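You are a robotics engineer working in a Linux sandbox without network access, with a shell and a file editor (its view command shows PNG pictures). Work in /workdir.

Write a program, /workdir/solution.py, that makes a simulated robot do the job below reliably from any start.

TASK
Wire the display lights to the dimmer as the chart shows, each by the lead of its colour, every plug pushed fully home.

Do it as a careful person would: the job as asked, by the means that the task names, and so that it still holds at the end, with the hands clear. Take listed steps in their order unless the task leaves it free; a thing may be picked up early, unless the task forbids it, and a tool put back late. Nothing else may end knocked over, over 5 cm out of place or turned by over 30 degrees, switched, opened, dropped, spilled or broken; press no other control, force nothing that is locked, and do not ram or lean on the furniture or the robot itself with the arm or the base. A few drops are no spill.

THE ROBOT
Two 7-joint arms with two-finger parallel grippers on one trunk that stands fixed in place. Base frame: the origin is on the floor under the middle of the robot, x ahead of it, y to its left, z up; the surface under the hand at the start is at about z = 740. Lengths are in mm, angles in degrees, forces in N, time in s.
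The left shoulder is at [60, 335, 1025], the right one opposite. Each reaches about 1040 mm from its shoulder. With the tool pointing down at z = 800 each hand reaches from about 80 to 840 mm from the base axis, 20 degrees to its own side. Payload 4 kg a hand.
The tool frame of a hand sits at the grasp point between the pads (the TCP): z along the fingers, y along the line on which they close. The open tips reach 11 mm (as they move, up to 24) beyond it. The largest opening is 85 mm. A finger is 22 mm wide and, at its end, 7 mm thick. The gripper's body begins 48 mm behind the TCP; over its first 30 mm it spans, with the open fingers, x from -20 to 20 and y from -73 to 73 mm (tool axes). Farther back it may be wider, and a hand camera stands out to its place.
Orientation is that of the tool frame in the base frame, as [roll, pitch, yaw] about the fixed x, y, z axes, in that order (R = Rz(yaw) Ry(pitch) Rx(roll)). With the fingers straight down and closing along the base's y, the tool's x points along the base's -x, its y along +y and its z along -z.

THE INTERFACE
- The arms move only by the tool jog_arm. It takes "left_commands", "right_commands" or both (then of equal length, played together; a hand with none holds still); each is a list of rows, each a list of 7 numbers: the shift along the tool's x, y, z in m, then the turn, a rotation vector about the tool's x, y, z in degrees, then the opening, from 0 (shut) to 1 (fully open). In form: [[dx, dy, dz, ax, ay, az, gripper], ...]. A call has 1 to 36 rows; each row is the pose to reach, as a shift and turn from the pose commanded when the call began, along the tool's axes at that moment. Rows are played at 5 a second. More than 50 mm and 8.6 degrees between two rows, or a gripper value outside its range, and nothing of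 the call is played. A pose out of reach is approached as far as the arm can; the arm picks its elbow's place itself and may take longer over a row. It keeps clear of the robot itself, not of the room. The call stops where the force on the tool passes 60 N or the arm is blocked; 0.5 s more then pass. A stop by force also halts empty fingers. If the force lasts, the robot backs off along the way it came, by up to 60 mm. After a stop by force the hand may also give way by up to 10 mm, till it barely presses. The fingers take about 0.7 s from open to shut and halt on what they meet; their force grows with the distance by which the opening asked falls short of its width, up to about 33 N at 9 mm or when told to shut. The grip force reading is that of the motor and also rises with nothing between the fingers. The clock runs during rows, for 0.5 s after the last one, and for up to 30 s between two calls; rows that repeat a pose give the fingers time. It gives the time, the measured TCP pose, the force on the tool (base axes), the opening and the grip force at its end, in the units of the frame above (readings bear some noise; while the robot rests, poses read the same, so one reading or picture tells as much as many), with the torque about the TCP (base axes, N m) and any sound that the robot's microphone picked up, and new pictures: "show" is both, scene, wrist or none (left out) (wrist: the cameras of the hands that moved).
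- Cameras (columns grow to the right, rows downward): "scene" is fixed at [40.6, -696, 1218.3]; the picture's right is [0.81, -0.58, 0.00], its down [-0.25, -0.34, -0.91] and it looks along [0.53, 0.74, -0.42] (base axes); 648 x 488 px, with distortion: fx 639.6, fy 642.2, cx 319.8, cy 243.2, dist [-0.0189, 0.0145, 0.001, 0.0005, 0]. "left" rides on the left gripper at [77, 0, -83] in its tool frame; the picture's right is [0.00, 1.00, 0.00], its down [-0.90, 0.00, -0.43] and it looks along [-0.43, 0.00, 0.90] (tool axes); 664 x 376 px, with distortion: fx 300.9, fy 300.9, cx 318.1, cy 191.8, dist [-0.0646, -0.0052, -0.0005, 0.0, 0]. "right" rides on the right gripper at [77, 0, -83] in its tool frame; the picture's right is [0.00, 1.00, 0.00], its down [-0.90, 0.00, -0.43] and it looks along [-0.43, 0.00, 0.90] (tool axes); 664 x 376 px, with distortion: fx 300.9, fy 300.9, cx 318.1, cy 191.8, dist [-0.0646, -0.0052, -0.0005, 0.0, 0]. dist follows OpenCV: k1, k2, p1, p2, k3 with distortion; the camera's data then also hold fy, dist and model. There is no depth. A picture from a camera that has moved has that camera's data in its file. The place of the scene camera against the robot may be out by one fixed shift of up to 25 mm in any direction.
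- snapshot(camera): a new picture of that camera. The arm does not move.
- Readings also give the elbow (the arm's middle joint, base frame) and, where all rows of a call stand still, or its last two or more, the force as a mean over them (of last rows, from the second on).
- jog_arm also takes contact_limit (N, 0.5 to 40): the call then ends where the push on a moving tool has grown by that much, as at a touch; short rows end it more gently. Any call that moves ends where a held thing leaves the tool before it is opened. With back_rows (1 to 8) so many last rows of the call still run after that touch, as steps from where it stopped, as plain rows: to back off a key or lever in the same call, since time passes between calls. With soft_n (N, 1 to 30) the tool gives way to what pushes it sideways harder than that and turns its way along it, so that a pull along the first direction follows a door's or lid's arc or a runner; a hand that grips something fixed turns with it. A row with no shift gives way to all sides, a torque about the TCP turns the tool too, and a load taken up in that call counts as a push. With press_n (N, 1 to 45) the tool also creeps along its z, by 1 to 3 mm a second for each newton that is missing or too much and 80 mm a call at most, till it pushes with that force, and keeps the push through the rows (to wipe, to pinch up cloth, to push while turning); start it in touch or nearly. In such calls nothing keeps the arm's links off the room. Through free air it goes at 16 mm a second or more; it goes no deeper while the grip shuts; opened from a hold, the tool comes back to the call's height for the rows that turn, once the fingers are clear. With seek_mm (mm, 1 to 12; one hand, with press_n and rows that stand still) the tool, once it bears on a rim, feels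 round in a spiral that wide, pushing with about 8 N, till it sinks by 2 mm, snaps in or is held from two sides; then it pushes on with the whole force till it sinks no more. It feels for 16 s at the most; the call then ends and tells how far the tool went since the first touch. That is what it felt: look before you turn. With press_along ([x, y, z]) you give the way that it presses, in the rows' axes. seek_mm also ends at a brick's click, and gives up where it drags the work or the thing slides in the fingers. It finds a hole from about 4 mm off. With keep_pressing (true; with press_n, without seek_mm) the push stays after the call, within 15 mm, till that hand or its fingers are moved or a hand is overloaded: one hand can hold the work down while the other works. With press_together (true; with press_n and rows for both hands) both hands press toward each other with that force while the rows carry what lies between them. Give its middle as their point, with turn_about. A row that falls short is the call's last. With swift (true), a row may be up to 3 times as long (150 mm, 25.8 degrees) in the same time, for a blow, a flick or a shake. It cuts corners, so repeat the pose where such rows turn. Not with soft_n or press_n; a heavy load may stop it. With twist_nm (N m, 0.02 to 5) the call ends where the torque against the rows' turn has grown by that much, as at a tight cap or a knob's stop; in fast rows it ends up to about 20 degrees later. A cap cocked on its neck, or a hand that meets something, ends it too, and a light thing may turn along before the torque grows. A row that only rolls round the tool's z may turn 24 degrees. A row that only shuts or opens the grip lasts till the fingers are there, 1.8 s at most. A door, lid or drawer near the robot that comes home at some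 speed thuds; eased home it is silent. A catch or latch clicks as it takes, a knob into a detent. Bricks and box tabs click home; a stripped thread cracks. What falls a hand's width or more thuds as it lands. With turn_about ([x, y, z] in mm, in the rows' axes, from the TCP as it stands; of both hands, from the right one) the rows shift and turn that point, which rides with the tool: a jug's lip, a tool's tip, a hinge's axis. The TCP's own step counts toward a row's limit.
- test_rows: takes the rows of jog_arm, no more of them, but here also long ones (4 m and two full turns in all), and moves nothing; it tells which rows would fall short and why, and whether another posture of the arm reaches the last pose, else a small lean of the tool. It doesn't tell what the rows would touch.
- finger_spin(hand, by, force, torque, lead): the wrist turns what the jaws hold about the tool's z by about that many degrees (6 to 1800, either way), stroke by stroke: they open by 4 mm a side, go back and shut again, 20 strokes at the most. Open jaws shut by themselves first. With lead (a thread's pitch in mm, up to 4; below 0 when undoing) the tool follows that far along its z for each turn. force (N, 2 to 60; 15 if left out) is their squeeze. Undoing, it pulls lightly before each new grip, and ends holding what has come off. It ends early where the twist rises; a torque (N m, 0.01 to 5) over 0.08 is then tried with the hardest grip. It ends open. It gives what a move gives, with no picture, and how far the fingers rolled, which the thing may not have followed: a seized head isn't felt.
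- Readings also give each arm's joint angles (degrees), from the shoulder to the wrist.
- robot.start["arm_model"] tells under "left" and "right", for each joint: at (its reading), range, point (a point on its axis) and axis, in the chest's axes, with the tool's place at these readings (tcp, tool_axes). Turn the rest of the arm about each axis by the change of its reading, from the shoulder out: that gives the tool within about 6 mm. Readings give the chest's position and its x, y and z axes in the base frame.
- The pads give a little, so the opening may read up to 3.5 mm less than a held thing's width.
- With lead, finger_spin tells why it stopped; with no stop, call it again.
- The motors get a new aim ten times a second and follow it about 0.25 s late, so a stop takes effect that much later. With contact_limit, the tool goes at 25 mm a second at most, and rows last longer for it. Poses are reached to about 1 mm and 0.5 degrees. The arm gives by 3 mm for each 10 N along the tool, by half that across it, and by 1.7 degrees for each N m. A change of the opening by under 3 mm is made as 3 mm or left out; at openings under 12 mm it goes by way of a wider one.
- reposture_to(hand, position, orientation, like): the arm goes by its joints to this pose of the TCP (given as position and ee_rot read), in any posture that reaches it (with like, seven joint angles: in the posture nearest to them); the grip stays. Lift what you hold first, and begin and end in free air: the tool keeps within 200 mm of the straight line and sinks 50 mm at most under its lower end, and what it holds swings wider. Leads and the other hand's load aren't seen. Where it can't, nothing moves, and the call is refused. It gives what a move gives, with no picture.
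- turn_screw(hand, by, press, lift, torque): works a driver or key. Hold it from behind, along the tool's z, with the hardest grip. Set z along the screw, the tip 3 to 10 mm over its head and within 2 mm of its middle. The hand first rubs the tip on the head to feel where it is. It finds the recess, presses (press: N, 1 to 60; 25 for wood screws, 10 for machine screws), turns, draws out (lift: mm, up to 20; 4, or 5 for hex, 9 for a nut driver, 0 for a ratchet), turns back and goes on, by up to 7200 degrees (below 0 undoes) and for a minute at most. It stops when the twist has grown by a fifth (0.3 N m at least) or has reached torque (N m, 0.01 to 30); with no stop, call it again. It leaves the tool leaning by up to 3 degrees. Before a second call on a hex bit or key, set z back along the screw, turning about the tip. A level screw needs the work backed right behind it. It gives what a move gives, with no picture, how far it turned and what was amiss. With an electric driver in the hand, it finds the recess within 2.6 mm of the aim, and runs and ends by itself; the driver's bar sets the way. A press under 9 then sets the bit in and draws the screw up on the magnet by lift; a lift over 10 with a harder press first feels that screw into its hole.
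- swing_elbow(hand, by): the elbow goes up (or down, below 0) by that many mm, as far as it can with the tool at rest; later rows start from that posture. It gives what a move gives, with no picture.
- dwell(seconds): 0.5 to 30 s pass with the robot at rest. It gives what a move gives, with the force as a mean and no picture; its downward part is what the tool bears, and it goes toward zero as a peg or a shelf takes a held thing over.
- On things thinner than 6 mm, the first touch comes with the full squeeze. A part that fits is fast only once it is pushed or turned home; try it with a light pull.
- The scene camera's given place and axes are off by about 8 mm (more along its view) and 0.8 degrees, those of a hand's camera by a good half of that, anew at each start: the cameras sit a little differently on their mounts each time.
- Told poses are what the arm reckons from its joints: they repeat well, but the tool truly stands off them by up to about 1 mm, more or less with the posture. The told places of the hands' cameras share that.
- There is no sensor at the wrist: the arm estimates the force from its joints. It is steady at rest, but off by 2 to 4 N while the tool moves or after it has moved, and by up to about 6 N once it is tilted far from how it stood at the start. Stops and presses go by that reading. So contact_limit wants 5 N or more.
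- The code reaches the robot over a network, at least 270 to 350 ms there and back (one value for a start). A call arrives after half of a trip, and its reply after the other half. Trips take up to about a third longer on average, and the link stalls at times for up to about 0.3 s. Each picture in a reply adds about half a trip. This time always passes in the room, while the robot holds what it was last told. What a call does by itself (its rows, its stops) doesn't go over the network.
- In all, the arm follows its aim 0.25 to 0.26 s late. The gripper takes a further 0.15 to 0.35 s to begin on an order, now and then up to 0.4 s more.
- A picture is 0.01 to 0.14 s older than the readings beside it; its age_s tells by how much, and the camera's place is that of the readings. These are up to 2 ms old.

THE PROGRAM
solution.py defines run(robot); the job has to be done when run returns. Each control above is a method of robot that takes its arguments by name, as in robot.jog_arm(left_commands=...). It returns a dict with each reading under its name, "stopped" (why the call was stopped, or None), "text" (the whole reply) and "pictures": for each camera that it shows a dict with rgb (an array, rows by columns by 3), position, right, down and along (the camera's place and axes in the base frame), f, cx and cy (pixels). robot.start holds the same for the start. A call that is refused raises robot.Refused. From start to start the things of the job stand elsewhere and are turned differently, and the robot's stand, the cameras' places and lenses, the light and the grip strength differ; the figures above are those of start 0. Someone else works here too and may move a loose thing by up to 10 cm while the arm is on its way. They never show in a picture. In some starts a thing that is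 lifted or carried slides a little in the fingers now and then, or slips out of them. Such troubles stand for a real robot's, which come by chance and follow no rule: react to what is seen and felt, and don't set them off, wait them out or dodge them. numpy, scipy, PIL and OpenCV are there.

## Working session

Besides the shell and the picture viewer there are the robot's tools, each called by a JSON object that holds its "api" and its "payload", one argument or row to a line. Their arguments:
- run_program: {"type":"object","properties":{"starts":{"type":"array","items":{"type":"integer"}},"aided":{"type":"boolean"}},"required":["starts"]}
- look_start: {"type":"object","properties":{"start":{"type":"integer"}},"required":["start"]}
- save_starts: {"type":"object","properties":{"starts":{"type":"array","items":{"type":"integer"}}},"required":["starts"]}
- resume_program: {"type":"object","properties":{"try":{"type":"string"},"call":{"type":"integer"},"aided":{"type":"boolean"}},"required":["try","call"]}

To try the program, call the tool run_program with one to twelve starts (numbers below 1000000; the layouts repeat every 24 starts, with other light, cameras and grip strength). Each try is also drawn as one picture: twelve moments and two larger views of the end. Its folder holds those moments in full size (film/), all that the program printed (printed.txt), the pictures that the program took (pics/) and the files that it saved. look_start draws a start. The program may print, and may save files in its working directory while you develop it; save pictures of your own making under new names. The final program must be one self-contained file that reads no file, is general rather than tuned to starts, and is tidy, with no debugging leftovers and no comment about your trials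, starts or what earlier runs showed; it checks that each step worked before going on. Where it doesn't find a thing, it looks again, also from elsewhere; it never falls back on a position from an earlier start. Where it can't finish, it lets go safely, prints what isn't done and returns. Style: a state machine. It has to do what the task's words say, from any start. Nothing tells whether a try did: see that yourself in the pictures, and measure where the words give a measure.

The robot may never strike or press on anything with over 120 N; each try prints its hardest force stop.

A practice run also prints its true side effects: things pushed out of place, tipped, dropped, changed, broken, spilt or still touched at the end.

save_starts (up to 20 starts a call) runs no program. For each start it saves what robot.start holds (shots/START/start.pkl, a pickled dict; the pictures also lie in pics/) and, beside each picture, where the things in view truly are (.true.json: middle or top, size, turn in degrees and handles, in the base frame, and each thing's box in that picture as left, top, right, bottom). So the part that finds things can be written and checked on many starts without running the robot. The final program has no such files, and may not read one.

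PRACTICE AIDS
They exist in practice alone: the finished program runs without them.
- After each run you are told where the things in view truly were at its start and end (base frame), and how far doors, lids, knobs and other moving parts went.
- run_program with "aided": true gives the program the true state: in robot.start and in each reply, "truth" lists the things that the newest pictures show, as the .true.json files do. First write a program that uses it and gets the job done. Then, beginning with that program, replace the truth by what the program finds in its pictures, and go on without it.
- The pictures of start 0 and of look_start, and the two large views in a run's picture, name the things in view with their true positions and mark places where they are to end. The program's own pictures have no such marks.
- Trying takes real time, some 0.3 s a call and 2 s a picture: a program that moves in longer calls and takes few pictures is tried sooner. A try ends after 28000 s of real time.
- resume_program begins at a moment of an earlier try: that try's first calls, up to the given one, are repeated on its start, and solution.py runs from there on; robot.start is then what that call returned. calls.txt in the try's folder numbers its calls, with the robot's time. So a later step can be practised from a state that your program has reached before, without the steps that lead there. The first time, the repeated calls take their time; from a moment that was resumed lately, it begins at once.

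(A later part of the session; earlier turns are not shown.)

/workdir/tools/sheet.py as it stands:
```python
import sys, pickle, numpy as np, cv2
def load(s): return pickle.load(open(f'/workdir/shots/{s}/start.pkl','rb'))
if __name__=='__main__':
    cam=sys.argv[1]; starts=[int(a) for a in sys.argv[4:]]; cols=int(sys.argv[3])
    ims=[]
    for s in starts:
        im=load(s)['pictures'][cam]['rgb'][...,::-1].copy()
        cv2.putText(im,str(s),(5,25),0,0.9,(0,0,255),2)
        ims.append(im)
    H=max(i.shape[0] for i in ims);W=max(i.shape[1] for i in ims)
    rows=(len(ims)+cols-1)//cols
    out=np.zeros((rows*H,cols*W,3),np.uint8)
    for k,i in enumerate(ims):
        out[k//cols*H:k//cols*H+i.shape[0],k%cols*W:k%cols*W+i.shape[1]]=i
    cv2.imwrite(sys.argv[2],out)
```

View /workdir/view/sc_a.png

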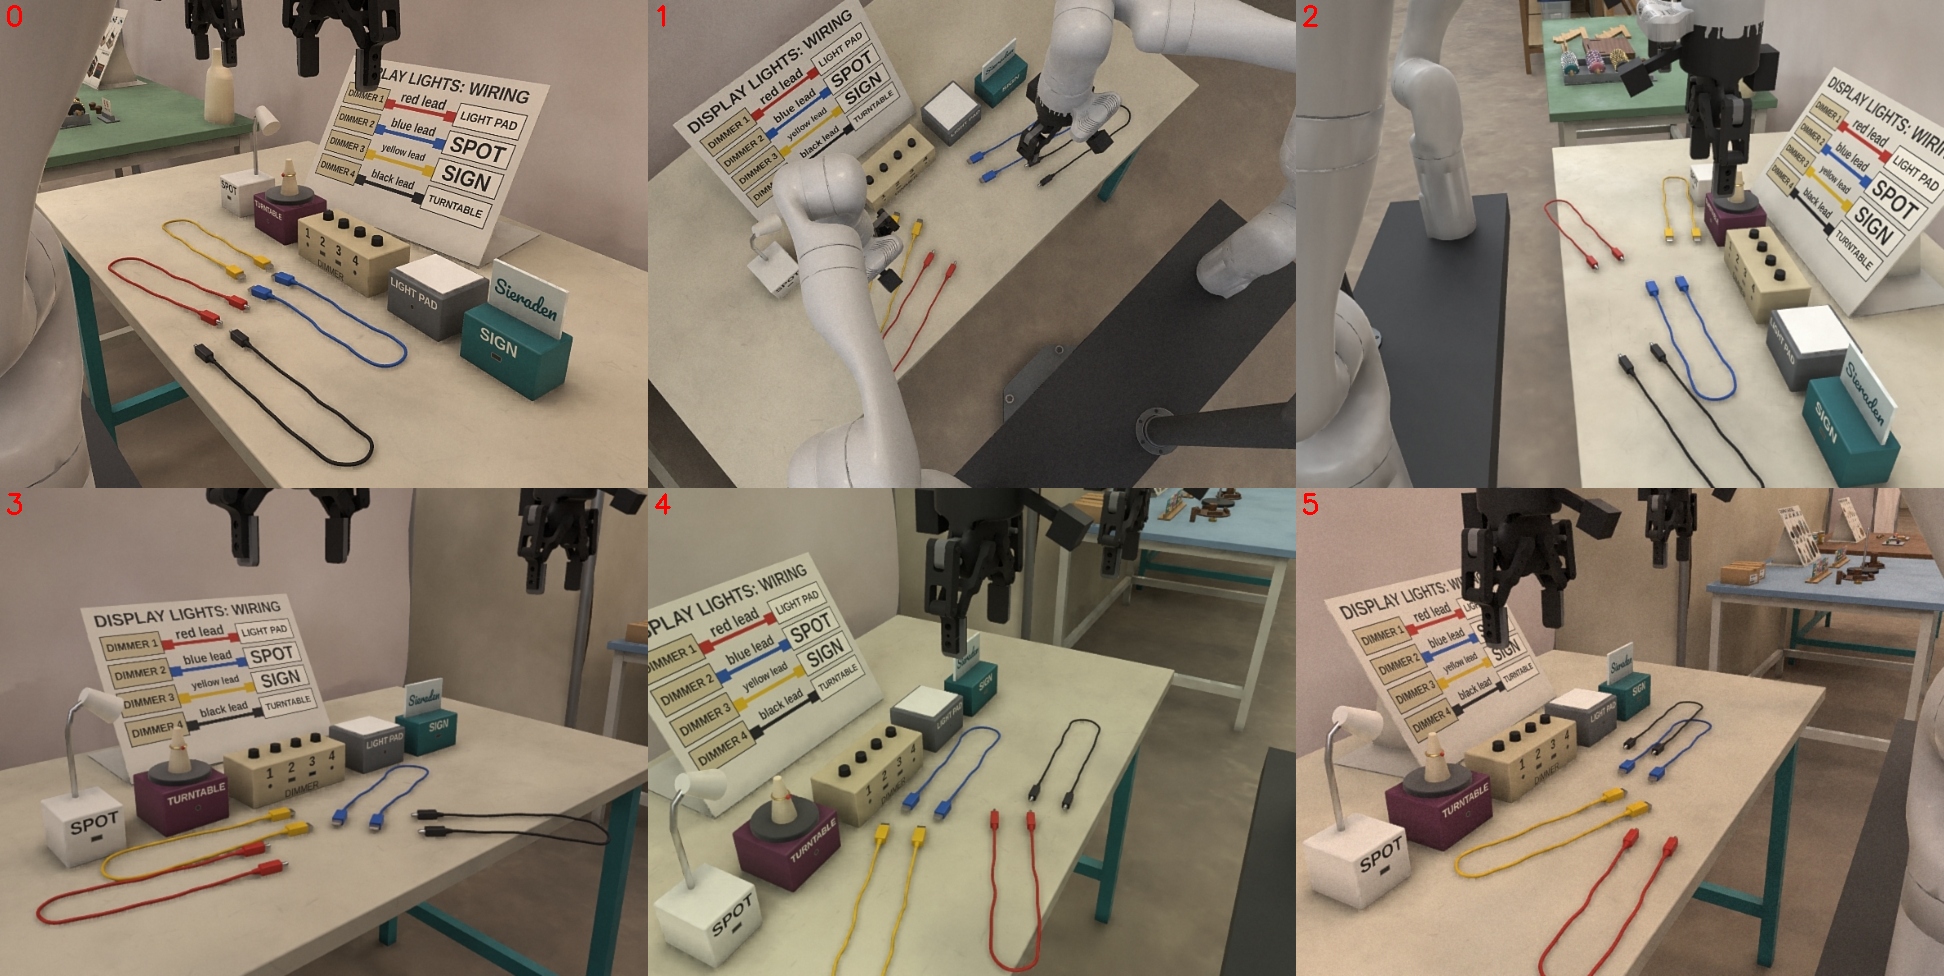

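View /workdir/view/sc_b.png

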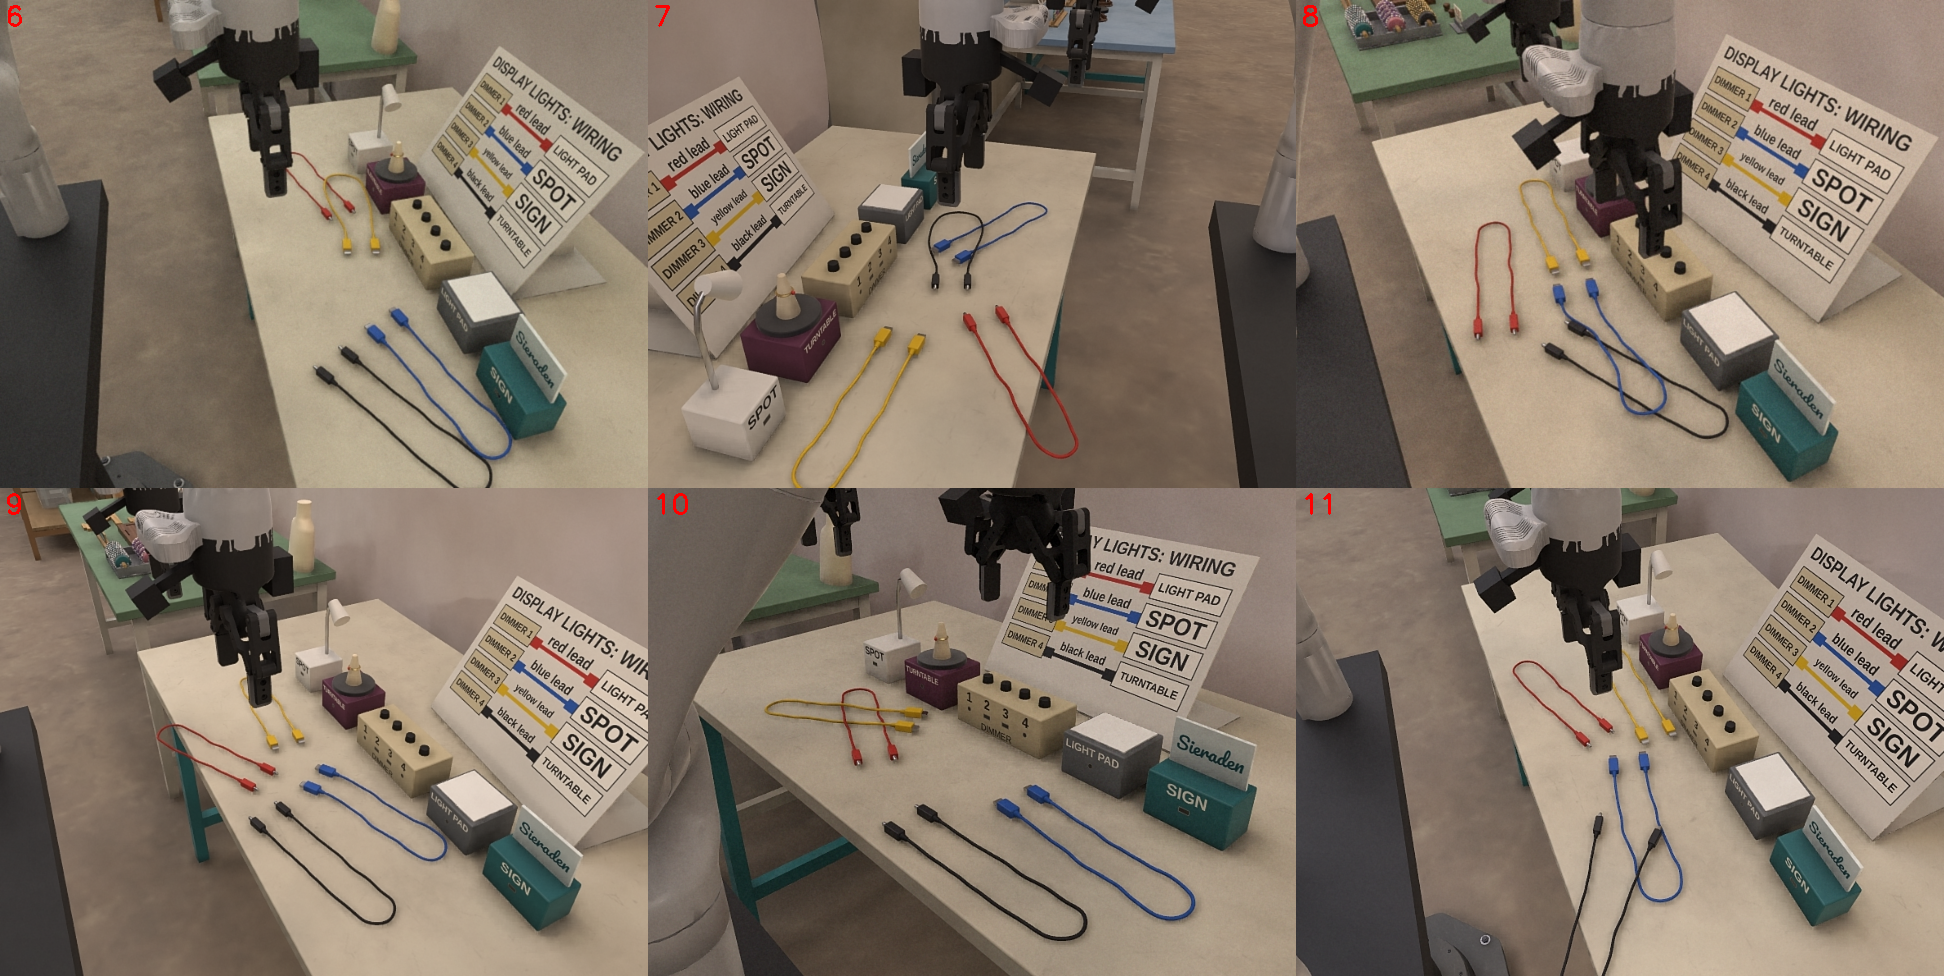

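View /workdir/view/r_a.png

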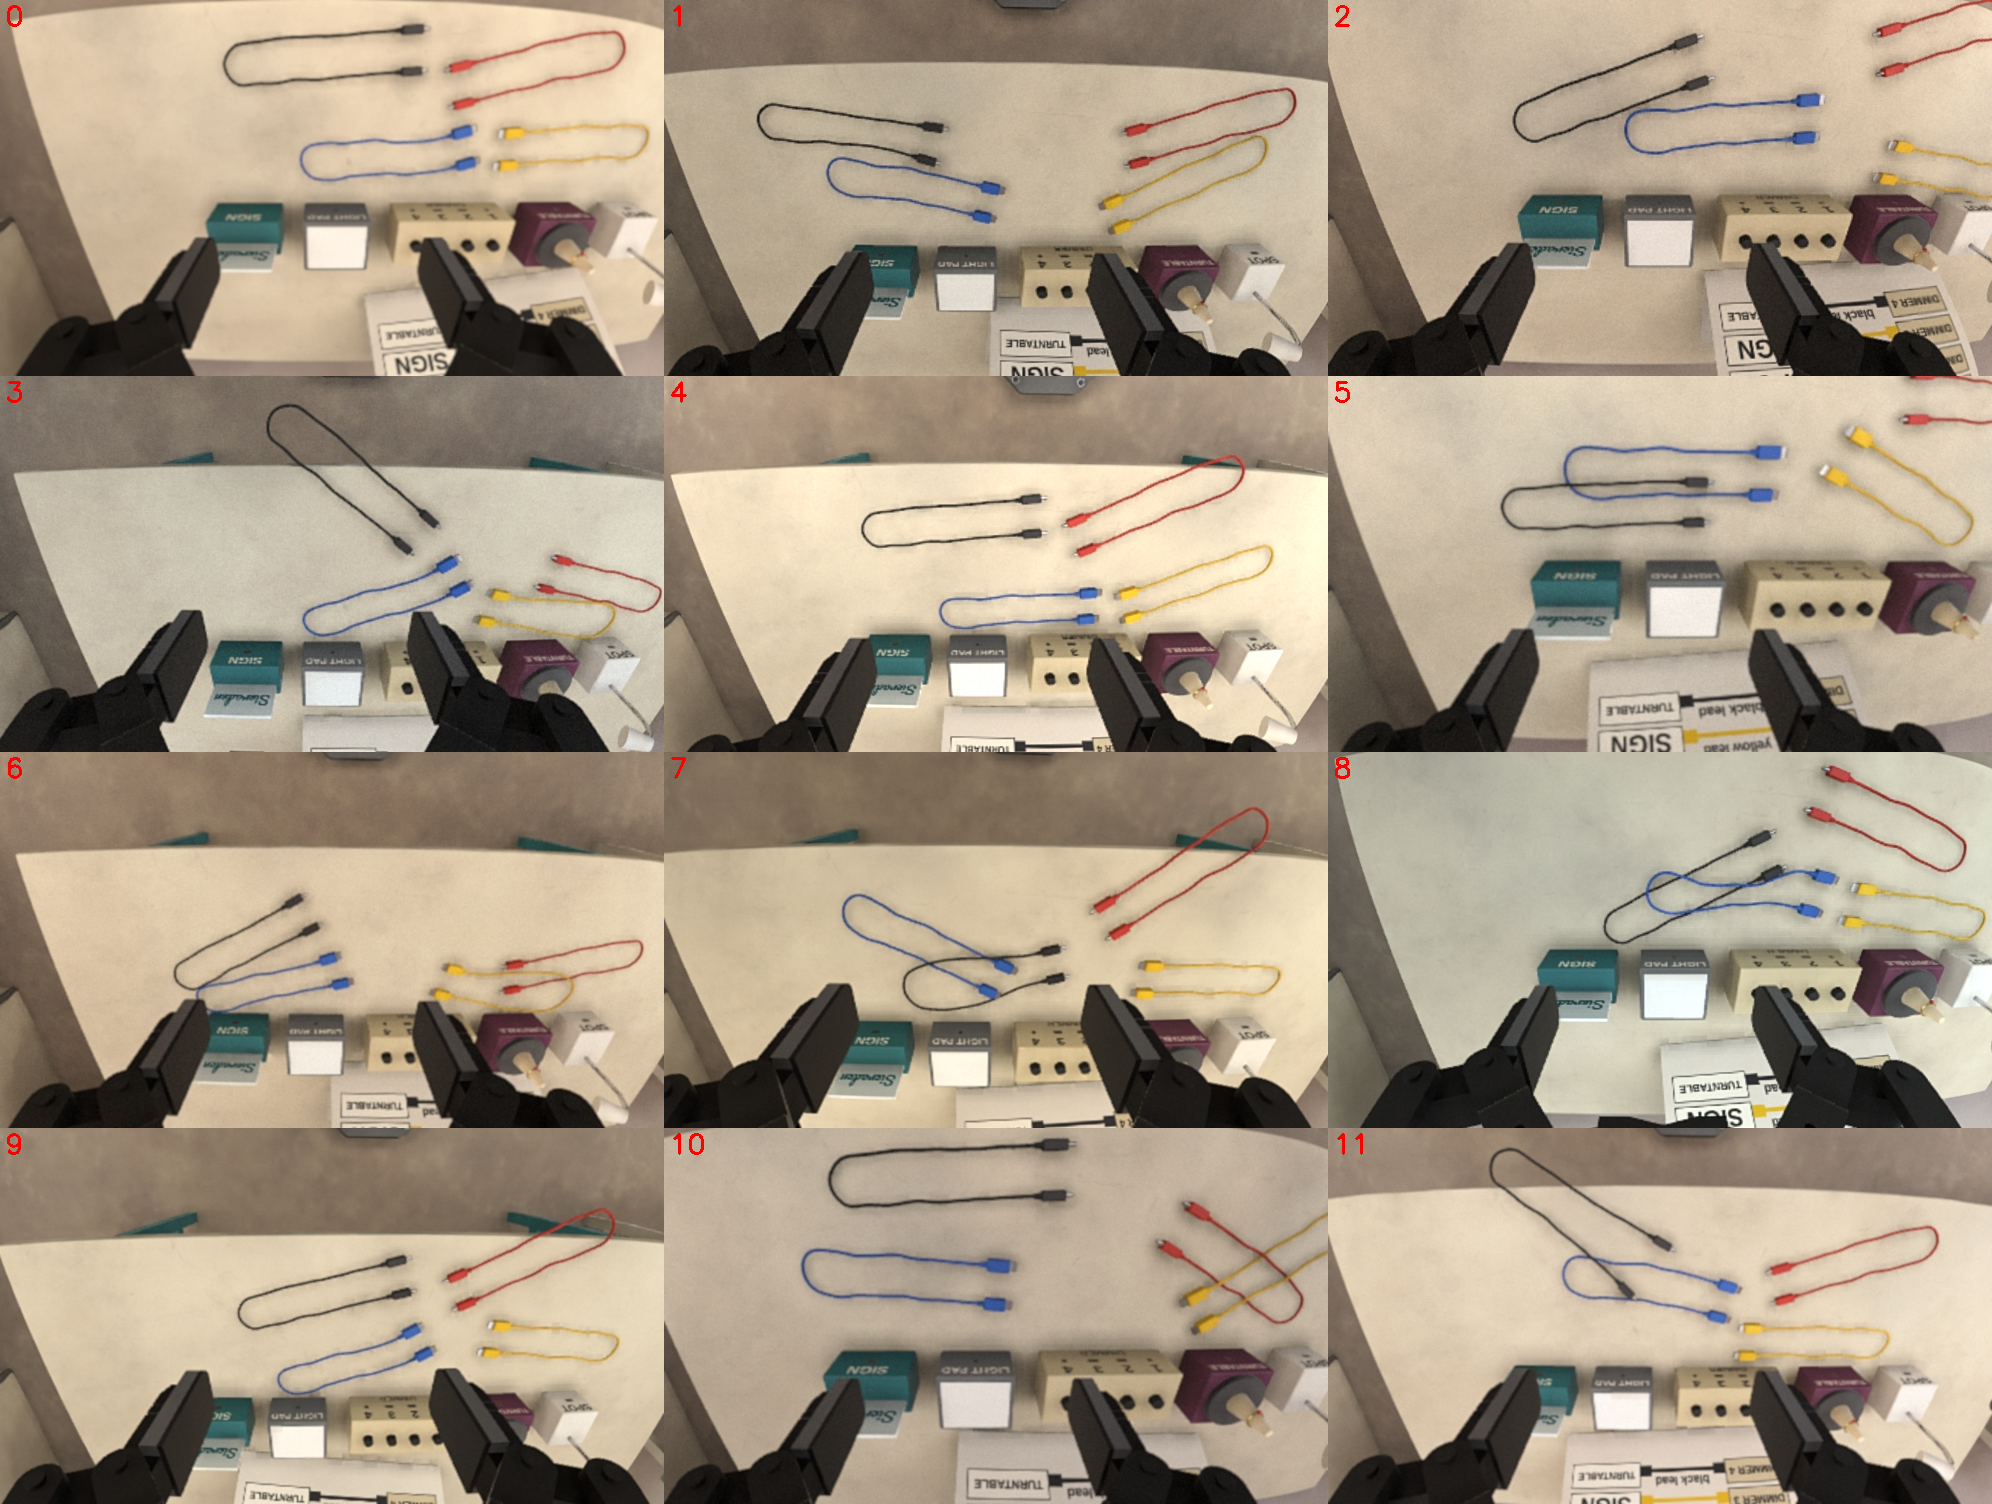

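```bash
cd /workdir; python3 tools/sheet.py scene view/sc_c.png 3 12 13 14 15 16 17; python3 tools/sheet.py scene view/sc_d.png 3 18 19 20 21 22 23; python3 tools/sheet.py right view/r_b.png 3 12 13 14 15 16 17 18 19 20 21 22 23
python3 - <<'EOF'
import json,pickle,numpy as np
for s in range(24):
    d=pickle.load(open(f'shots/{s}/start.pkl','rb'))
    T={}
    for c in ['scene','left','right']:
        for t in json.load(open(f'shots/{s}/pics/000_{c}.true.json'))['things']:
            T[(t['name'],tuple(t['centre']))]=t
    print(s,'L',d['left_position'],'R',d['right_position'],'chest',d['chest position'], 'f',d['pictures']['left']['f'],d['pictures']['right']['f'],d['pictures']['left']['rgb'].shape, d['pictures']['scene']['rgb'].shape)
    print('   ',' | '.join(f"{t['name'].split()[0]} {[int(v) for v in t['centre']]} {t['yaw']:.0f}" for k,t in sorted(T.items()) if 'lead' not in t['name']))
EOF
```

```text
0 L [498.8, 216.8, 1047.0] R [410.7, -207.1, 1089.3] chest [-0.0, -0.1, 1024.8] f 300.9 300.9 (376, 664, 3) (488, 648, 3)
    black [305, -84, 746] 4 | black [357, -80, 746] 4 | blue [441, 6, 746] 18 | blue [491, 21, 746] 18 | red [349, -14, 746] -165 | red [399, 0, 746] -165 | wiring [826, 101, 873] -82 | yellow [441, 85, 746] -176 | yellow [493, 89, 746] -176
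1 L [505.7, 199.5, 1044.7] R [432.3, -156.4, 1084.1] chest [0.1, -0.1, 1024.5] f 300.9 300.9 (376, 664, 3) (488, 648, 3)
    black [455, -224, 746] -8 | black [504, -237, 746] -17 | blue [549, -142, 746] -14 | blue [599, -155, 746] -14 | red [456, 63, 746] -163 | red [506, 79, 746] -163 | wiring [882, 67, 873] -93 | yellow [572, 52, 746] -152 | yellow [618, 76, 746] -152
2 L [463.1, 284.2, 1066.7] R [434.1, -152.2, 1070.9] chest [-0.1, 0.0, 1024.9] f 300.9 300.9 (376, 664, 3) (488, 648, 3)
    black [348, -100, 746] 19 | black [397, -83, 746] 19 | blue [416, 69, 746] 6 | blue [468, 74, 746] 6 | red [324, 161, 746] -159 | red [373, 179, 746] -159 | wiring [789, 167, 873] -87 | yellow [479, 231, 746] 171 | yellow [530, 223, 746] 171
3 L [430.7, 331.3, 1109.3] R [446.6, -109.0, 1062.3] chest [0.0, -0.0, 1024.9] f 300.9 300.9 (376, 664, 3) (488, 648, 3)
    black [490, 51, 746] -38 | black [531, 19, 746] -38 | blue [560, 89, 746] 34 | blue [603, 119, 746] 34 | red [552, 275, 746] 167 | red [603, 264, 746] 167 | yellow [614, 187, 746] 169 | yellow [665, 177, 746] 169
4 L [449.2, 95.4, 1103.6] R [402.2, -222.7, 1092.0] chest [-0.0, 0.1, 1025.0] f 300.9 300.9 (376, 664, 3) (488, 648, 3)
    black [418, -153, 746] 5 | black [470, -148, 746] 5 | blue [573, -48, 746] 5 | blue [625, -44, 746] 5 | red [449, -84, 746] -155 | red [496, -62, 746] -155 | yellow [573, 20, 746] -159 | yellow [622, 39, 746] -159
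5 L [466.3, 280.2, 1036.0] R [512.4, -181.7, 1047.2] chest [-0.2, 0.1, 1024.7] f 300.9 300.9 (376, 664, 3) (488, 648, 3)
    black [501, -117, 746] 0 | black [553, -117, 746] 2 | blue [464, -31, 746] 1 | blue [516, -33, 746] 1 | red [365, 146, 746] -175 | red [417, 151, 746] -175 | wiring [874, -55, 873] -84 | yellow [443, 81, 746] 157 | yellow [491, 60, 746] 157
6 L [421.4, 183.4, 1110.4] R [441.1, -130.4, 1092.3] chest [-0.2, 0.0, 1024.7] f 300.9 300.9 (376, 664, 3) (488, 648, 3)
    black [497, -163, 746] 31 | black [543, -138, 746] 29 | blue [595, -111, 746] 20 | blue [643, -88, 746] 15 | red [604, 206, 746] -168 | red [655, 216, 746] -168 | yellow [614, 102, 746] 166 | yellow [664, 90, 746] 166
7 L [511.0, 185.7, 1044.3] R [432.7, -155.2, 1067.4] chest [-0.0, -0.1, 1024.7] f 300.9 300.9 (376, 664, 3) (488, 648, 3)
    black [570, -43, 746] 15 | black [620, -29, 746] 15 | blue [598, -112, 746] -28 | blue [644, -136, 746] -28 | red [497, 26, 746] -144 | red [539, 56, 746] -144 | yellow [597, 124, 746] 178 | yellow [649, 123, 746] 178
8 L [492.3, 228.3, 1017.4] R [427.9, -167.1, 1068.7] chest [-0.1, -0.1, 1024.8] f 300.9 300.9 (376, 664, 3) (488, 648, 3)
    black [393, -19, 746] 28 | black [439, 5, 746] 28 | blue [443, 82, 746] -13 | blue [494, 71, 746] -13 | red [311, 71, 746] 163 | red [361, 56, 746] 163 | wiring [831, 73, 873] -84 | yellow [460, 151, 746] 173 | yellow [512, 144, 746] 173
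9 L [428.9, 165.7, 1066.0] R [417.0, -194.3, 1091.6] chest [0.1, 0.0, 1024.8] f 300.9 300.9 (376, 664, 3) (488, 648, 3)
    black [458, -80, 746] 15 | black [508, -66, 746] 15 | blue [573, -43, 746] 32 | blue [617, -16, 746] 32 | red [479, 15, 746] -154 | red [526, 38, 746] -154 | yellow [565, 106, 746] 174 | yellow [616, 100, 746] 174
10 L [453.3, 79.5, 1031.1] R [465.6, -281.1, 1024.0] chest [0.0, 0.1, 1024.8] f 300.9 300.9 (376, 664, 3) (488, 648, 3)
    black [351, -193, 746] 3 | black [403, -191, 746] 3 | blue [485, -251, 746] -4 | blue [537, -255, 746] -4 | red [415, -14, 746] 155 | red [462, -37, 746] 154 | yellow [524, 17, 746] -148 | yellow [565, 47, 746] -143
11 L [508.5, 191.9, 1027.2] R [436.9, -142.4, 1096.4] chest [-0.0, -0.1, 1024.8] f 300.9 300.9 (376, 664, 3) (488, 648, 3)
    black [447, -119, 746] -30 | black [518, -173, 747] -47 | blue [511, -18, 746] -17 | blue [562, -29, 746] -15 | red [482, 59, 746] -162 | red [532, 75, 746] -162 | yellow [582, 31, 746] 179 | yellow [634, 30, 746] 179
12 L [469.8, 273.2, 1029.9] R [506.1, -199.0, 1050.6] chest [-0.0, 0.0, 1024.7] f 300.9 300.9 (376, 664, 3) (488, 648, 3)
    black [421, -55, 746] -14 | black [470, -70, 746] -22 | blue [537, -76, 746] -35 | blue [585, -99, 746] -32 | red [477, 131, 746] 141 | red [518, 99, 746] 141 | yellow [537, 231, 746] 140 | yellow [577, 198, 746] 140
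13 L [489.5, 237.4, 1021.7] R [439.6, -134.5, 1042.9] chest [-0.0, 0.0, 1025.0] f 300.9 300.9 (376, 664, 3) (488, 648, 3)
    black [430, -59, 746] -12 | black [480, -70, 746] -12 | blue [574, -101, 746] 13 | blue [624, -89, 746] 13 | red [404, 199, 746] 153 | red [458, 190, 746] 153 | yellow [533, 110, 746] -152 | yellow [579, 134, 746] -153
14 L [423.2, 179.8, 1102.6] R [498.5, -215.6, 1014.4] chest [0.0, 0.0, 1024.8] f 300.9 300.9 (376, 664, 3) (488, 648, 3)
    black [503, -259, 746] -12 | black [554, -270, 746] -12 | blue [525, -85, 746] 12 | blue [575, -75, 746] 12 | red [508, -18, 746] -169 | red [559, -9, 746] -169 | yellow [567, 57, 746] -177 | yellow [619, 60, 746] -177
15 L [466.1, 279.5, 1023.9] R [440.1, -133.7, 1061.4] chest [-0.0, 0.0, 1024.9] f 300.9 300.9 (376, 664, 3) (488, 648, 3)
    black [456, -54, 746] 6 | black [508, -49, 746] 6 | blue [414, 55, 746] 22 | blue [462, 74, 746] 22 | red [499, 208, 746] -179 | red [551, 210, 746] -179 | yellow [520, 97, 746] 161 | yellow [569, 79, 746] 161
16 L [446.3, 110.7, 1111.4] R [400.3, -226.0, 1102.5] chest [0.0, -0.1, 1024.9] f 300.9 300.9 (376, 664, 3) (488, 648, 3)
    black [444, -256, 746] -20 | black [493, -273, 746] -20 | blue [480, -129, 746] 24 | blue [528, -107, 746] 24 | red [422, 16, 746] 173 | red [472, 23, 746] 177 | yellow [535, -12, 746] -169 | yellow [586, -2, 746] -168
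17 L [433.8, 152.8, 1090.9] R [410.5, -207.1, 1105.7] chest [0.1, -0.0, 1024.9] f 300.9 300.9 (376, 664, 3) (488, 648, 3)
    black [450, -211, 746] -28 | black [496, -236, 746] -28 | blue [539, -56, 746] -6 | blue [591, -61, 746] -6 | red [440, -55, 746] -174 | red [492, -49, 746] -174 | yellow [569, 97, 746] 176 | yellow [621, 94, 746] 176
18 L [424.1, 177.9, 1077.2] R [504.6, -202.8, 1050.5] chest [-0.1, 0.1, 1024.9] f 300.9 300.9 (376, 664, 3) (488, 648, 3)
    black [574, -63, 746] 7 | black [625, -55, 746] 7 | blue [618, -173, 746] 7 | blue [666, -166, 746] 3 | red [488, 118, 748] 167 | red [547, 75, 746] 163 | yellow [551, 7, 746] -159 | yellow [599, 28, 746] -163
19 L [517.4, 166.0, 1020.0] R [469.4, -274.1, 1037.2] chest [0.0, 0.0, 1024.7] f 300.9 300.9 (376, 664, 3) (488, 648, 3)
    black [419, -176, 746] -25 | black [466, -198, 746] -25 | blue [571, -143, 746] 23 | blue [619, -123, 746] 23 | red [466, 96, 746] -144 | red [494, 112, 746] -161 | yellow [474, -70, 746] -157 | yellow [527, -61, 746] -163
20 L [373.0, 46.6, 1049.5] R [436.2, -323.9, 1087.8] chest [-0.0, -0.1, 1024.9] f 300.9 300.9 (376, 664, 3) (488, 648, 3)
    black [393, -287, 746] 26 | black [440, -271, 746] 23 | blue [524, -205, 746] -2 | blue [573, -217, 746] -9 | red [400, -123, 746] -151 | red [445, -98, 746] -151 | yellow [491, -61, 746] -176 | yellow [542, -57, 746] -176
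21 L [439.7, 133.7, 1097.5] R [439.3, -319.9, 1047.3] chest [-0.1, 0.2, 1024.7] f 300.9 300.9 (376, 664, 3) (488, 648, 3)
    black [499, -243, 746] -37 | black [540, -274, 746] -37 | blue [564, -64, 746] -17 | blue [613, -79, 746] -17 | red [465, 28, 746] 148 | red [509, 0, 746] 148 | yellow [632, 13, 746] 147 | yellow [676, -15, 746] 147
22 L [449.9, 95.5, 1040.9] R [399.8, -226.5, 1108.3] chest [0.0, -0.1, 1024.8] f 300.9 300.9 (376, 664, 3) (488, 648, 3)
    black [366, -21, 746] -7 | black [418, -28, 746] -7 | blue [526, -145, 746] -21 | blue [574, -163, 746] -21 | red [412, 138, 746] 174 | red [464, 133, 746] 174 | yellow [536, 62, 746] 150 | yellow [581, 36, 746] 150
23 L [478.7, 257.0, 1050.8] R [442.6, -125.4, 1107.6] chest [0.0, -0.0, 1024.8] f 300.9 300.9 (376, 664, 3) (488, 648, 3)
    black [554, 12, 746] -17 | black [607, 18, 746] -11 | blue [554, -62, 746] -8 | blue [604, -74, 746] -13 | red [429, 101, 746] 164 | red [479, 86, 746] 164 | yellow [543, 112, 746] 159 | yellow [592, 93, 746] 159
```

View /workdir/view/r_b.png

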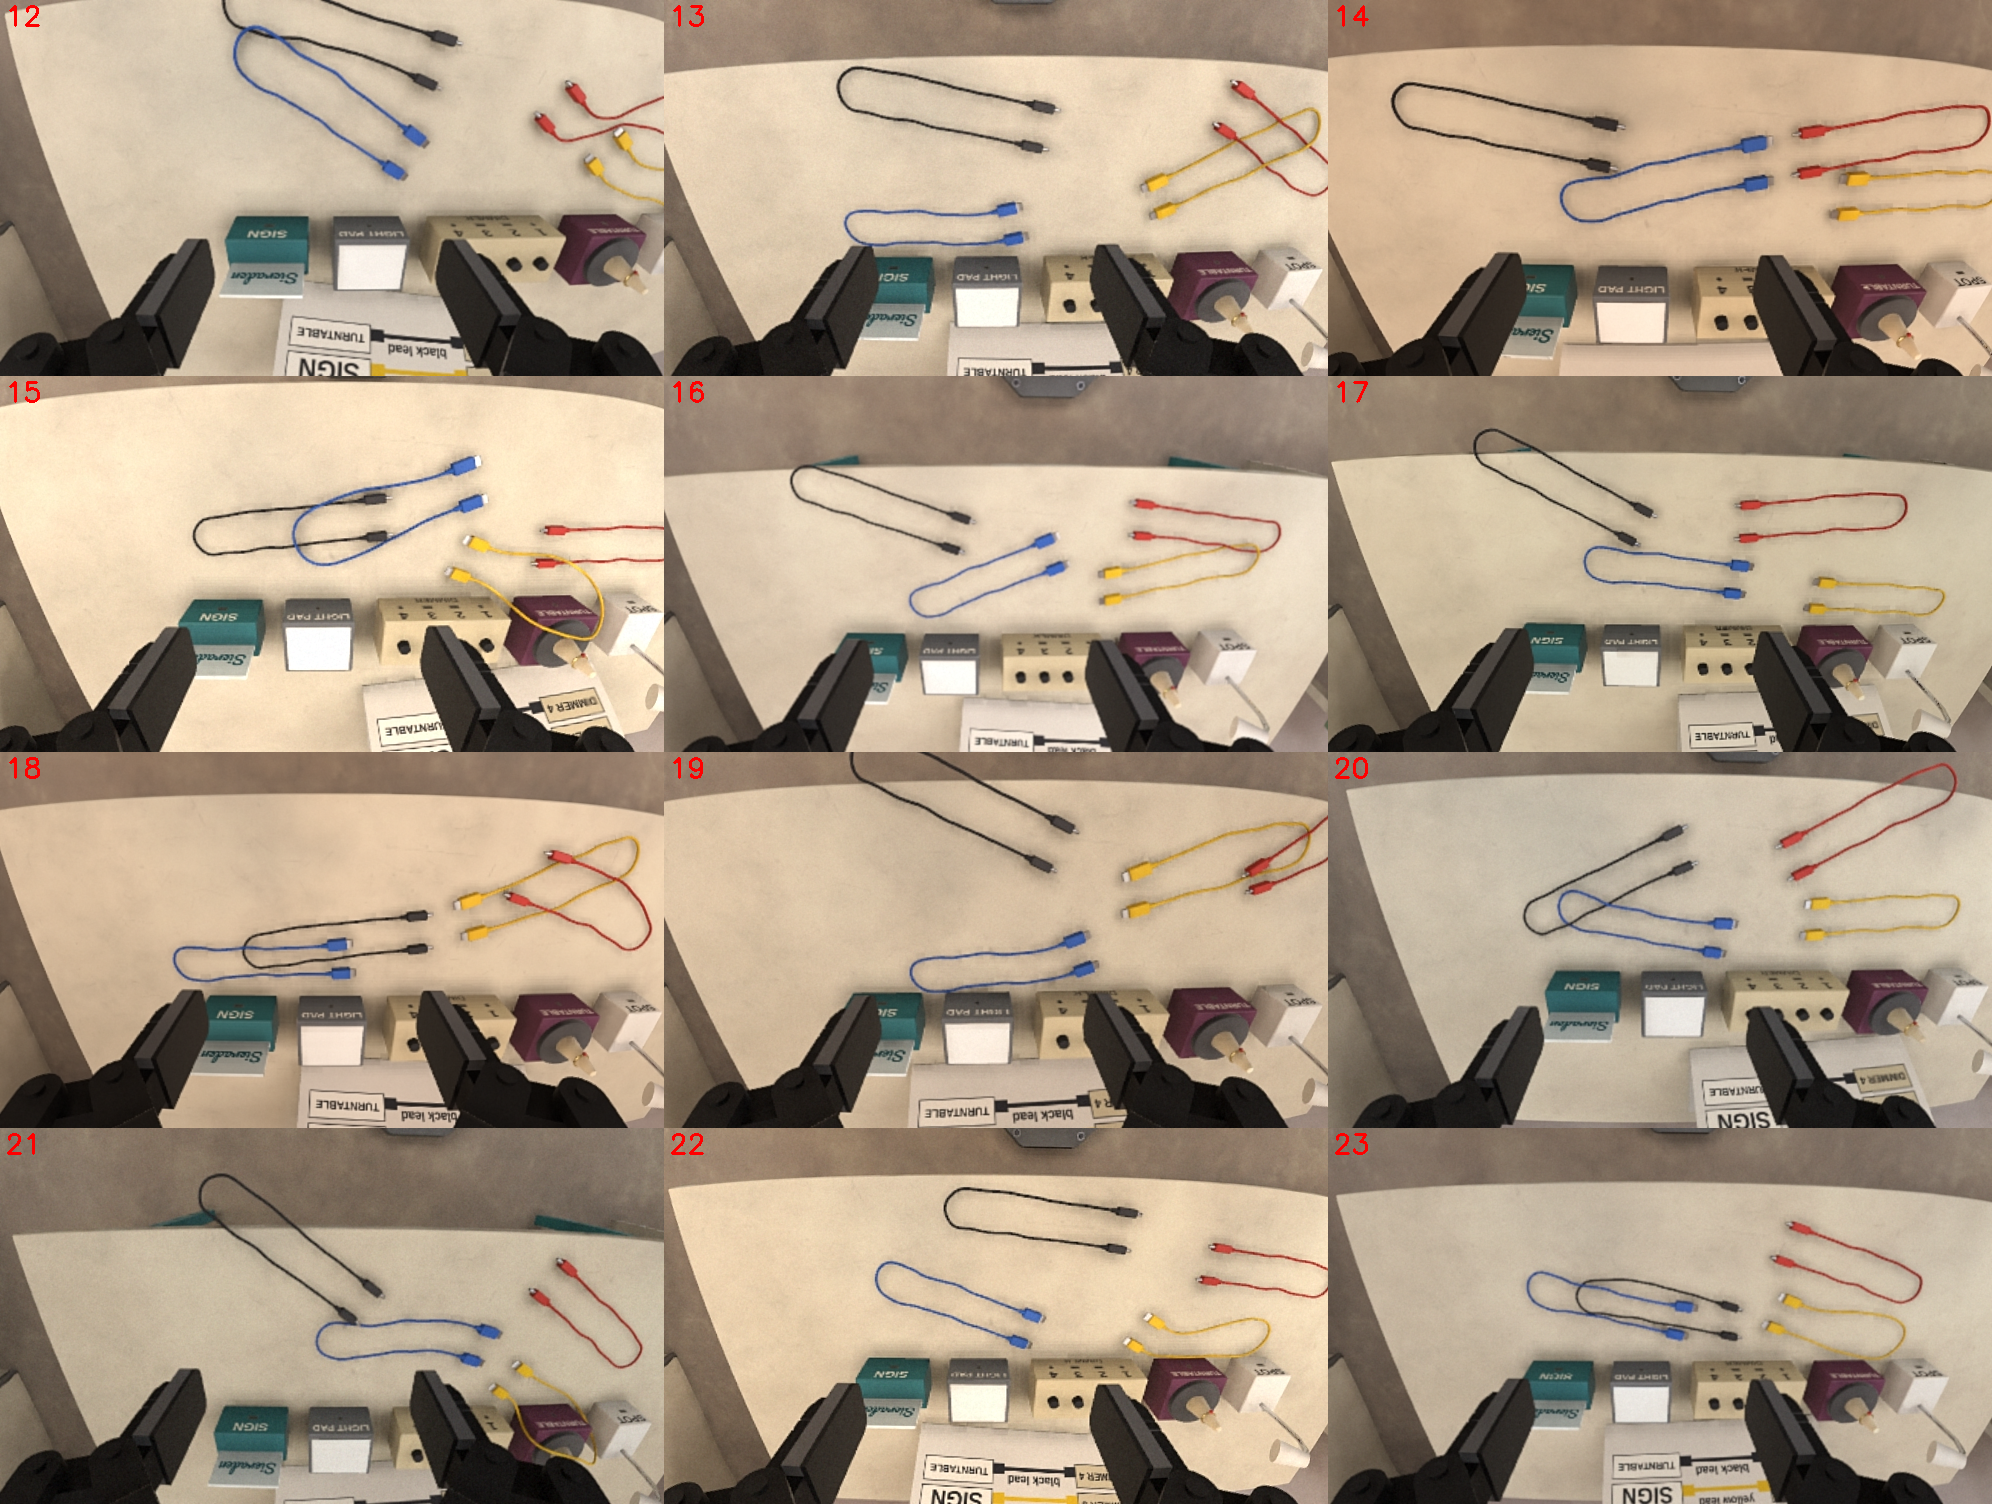

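View /workdir/view/sc_c.png

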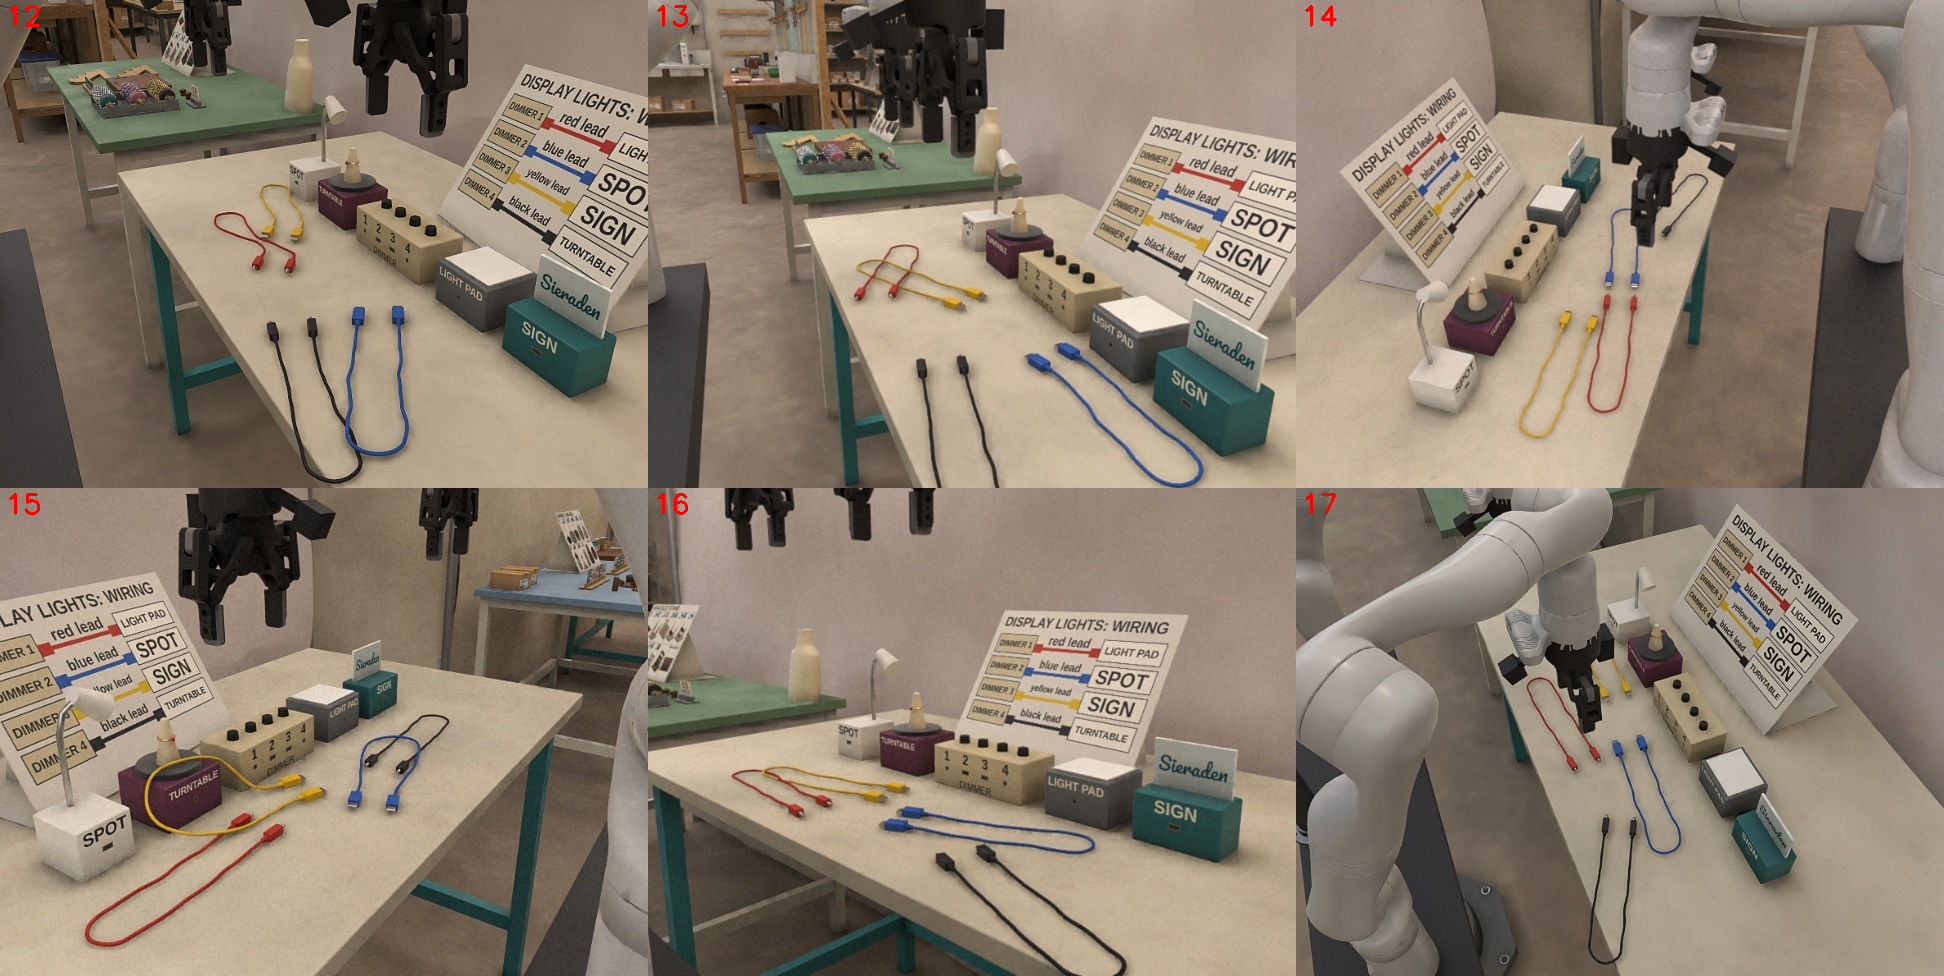

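```bash
cd /workdir; mkdir -p dev; cat > dev/base.py <<'EOF'
import numpy as np, cv2, pickle, json, os, sys, time
from scipy.spatial.transform import Rotation as Rot

def unit(v):
    v=np.asarray(v,float); return v/np.linalg.norm(v)
DOWN=np.diag([-1.,1.,-1.])
def rotz(a): return Rot.from_euler('z',a,degrees=True).as_matrix()
def roty(a): return Rot.from_euler('y',a,degrees=True).as_matrix()
def rotx(a): return Rot.from_euler('x',a,degrees=True).as_matrix()
def tool(yaw=0,lean=0): return rotz(yaw)@roty(-lean)@DOWN

class Cam:
    def __init__(s,p):
        s.rgb=p.get('rgb'); s.pos=np.array(p['position'],float)
        R=np.array([p['right'],p['down'],p['along']],float).T
        u,_,vt=np.linalg.svd(R); s.R=u@vt
        s.K=np.array([[p['f'],0,p['cx']],[0,p.get('fy',p['f']),p['cy']],[0,0,1.]]); s.dist=np.array(p.get('dist',[0]*5),float)
    def project(s,P):
        P=np.asarray(P,float); q=(P.reshape(-1,3)-s.pos)@s.R
        x=q[:,0]/q[:,2];y=q[:,1]/q[:,2];r2=x*x+y*y;k1,k2,p1,p2,k3=s.dist
        g=1+r2*(k1+r2*(k2+r2*k3))
        xd=x*g+2*p1*x*y+p2*(r2+2*x*x); yd=y*g+p1*(r2+2*y*y)+2*p2*x*y
        return np.stack([xd*s.K[0,0]+s.K[0,2],yd*s.K[1,1]+s.K[1,2]],-1).reshape(P.shape[:-1]+(2,))
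    def rays(s,uv):
        uv=np.asarray(uv,float)
        n=cv2.undistortPointsIter(uv.reshape(-1,1,2),s.K,s.dist,None,None,(3,30,1e-9)).reshape(-1,2)
        d=np.c_[n,np.ones(len(n))]@s.R.T
        return (d/np.linalg.norm(d,axis=1,keepdims=True)).reshape(uv.shape[:-1]+(3,))
    def at_z(s,uv,z):
        d=s.rays(uv); return s.pos+d*((z-s.pos[2])/d[...,2])[...,None]

class Bot:
    def __init__(s,robot):
        s.r=robot; s.last=robot.start; s.grip={h:min(1,robot.start[h+'_gripper_width']/85) for h in('left','right')}; s.log=[]
    def pose(s,h):
        return np.array(s.last[h+'_position'],float),Rot.from_euler('xyz',s.last[h+'_ee_rot'],degrees=True).as_matrix()
    def rows(s,h,p,R,g,step=40,astep=7):
        p0,R0=s.pose(h); d=R0.T@(np.asarray(p,float)-p0); rv=Rot.from_matrix(R0.T@R).as_rotvec(degrees=True)
        n=max(1,int(np.ceil(max(np.linalg.norm(d)/step,np.linalg.norm(rv)/astep))))
        return [[*(d*k/n/1000),*(rv*k/n),g] for k in range(1,n+1)]
    def go(s,h,p,R=None,g=None,show=None,step=40,hold=1,**kw):
        if R is None: R=s.pose(h)[1]
        if g is not None: s.grip[h]=g
        rows=s.rows(h,p,R,s.grip[h],step); rows+= [rows[-1]]*hold
        rows=[[float(v) for v in r] for r in rows]
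        if show: kw['show']=show
        s.last=s.r.jog_arm(**{h+'_commands':rows},**kw); s.log.append(s.last)
        s.tell(h,p)
        return s.last
    def tell(s,h,p=None):
        L=s.last
        print(len(s.log),h,'t',L['time'],'aim',None if p is None else np.round(p,1),'at',L[h+'_position'],L[h+'_ee_rot'],'F',L[h+'_force'],'w',L[h+'_gripper_width'],L[h+'_finger_force'],'stop',L['stopped'])
    def save(s,name='log.pkl'):
        pickle.dump([s.r.start]+s.log,open(name,'wb'))
EOF
python3 - <<'EOF'
import sys; sys.path.insert(0,'dev')
from base import *
d=pickle.load(open('shots/0/start.pkl','rb'))
c=Cam(d['pictures']['right'])
for uv in [(215,203),(283,203),(303,203),(366,203),(390,203),(500,203),(517,203),(580,203),(598,204),(640,204)]:
    print(uv,c.at_z(np.array(uv),740).round())
EOF
cat > dev/ex1.py <<'EOF'

def run(robot):
    print(os.getcwd(), os.listdir('.'), os.path.exists('/workdir/dev/base.py'))
    b=Bot(robot)
    print(robot.start.get('truth'))
    b.go('left',[400,420,1050],tool(0))
    # plugs close up
    b.go('right',[430,10,900],tool(8),show='wrist')
    b.go('right',[450,50,800],tool(8),show='wrist')
    b.go('right',[465,50,775],tool(8),show='wrist')
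    b.go('right',[440,10,775],tool(108),show='wrist')
    print(b.last['text'])
    b.go('right',[441,85,775],tool(90),show='wrist')
    b.go('right',[350,-20,790],tool(8),show='wrist')
    # sockets
    for y in [-280,-150,-20,50,170,290]:
        b.go('right',[520,y,810],tool(0,25),show='wrist')
    b.go('right',[480,0,900],tool(0,35),show='both')
    b.save()
EOF
cat dev/base.py dev/ex1.py > solution.py
```

```text
(215, 203) [ 559. -374.  740.]
(283, 203) [ 559. -263.  740.]
(303, 203) [ 559. -231.  740.]
(366, 203) [ 559. -129.  740.]
(390, 203) [559. -90. 740.]
(500, 203) [560.  96. 740.]
(517, 203) [560. 126. 740.]
(580, 203) [561. 245. 740.]
(598, 204) [564. 283. 740.]
(640, 204) [565. 377. 740.]
```

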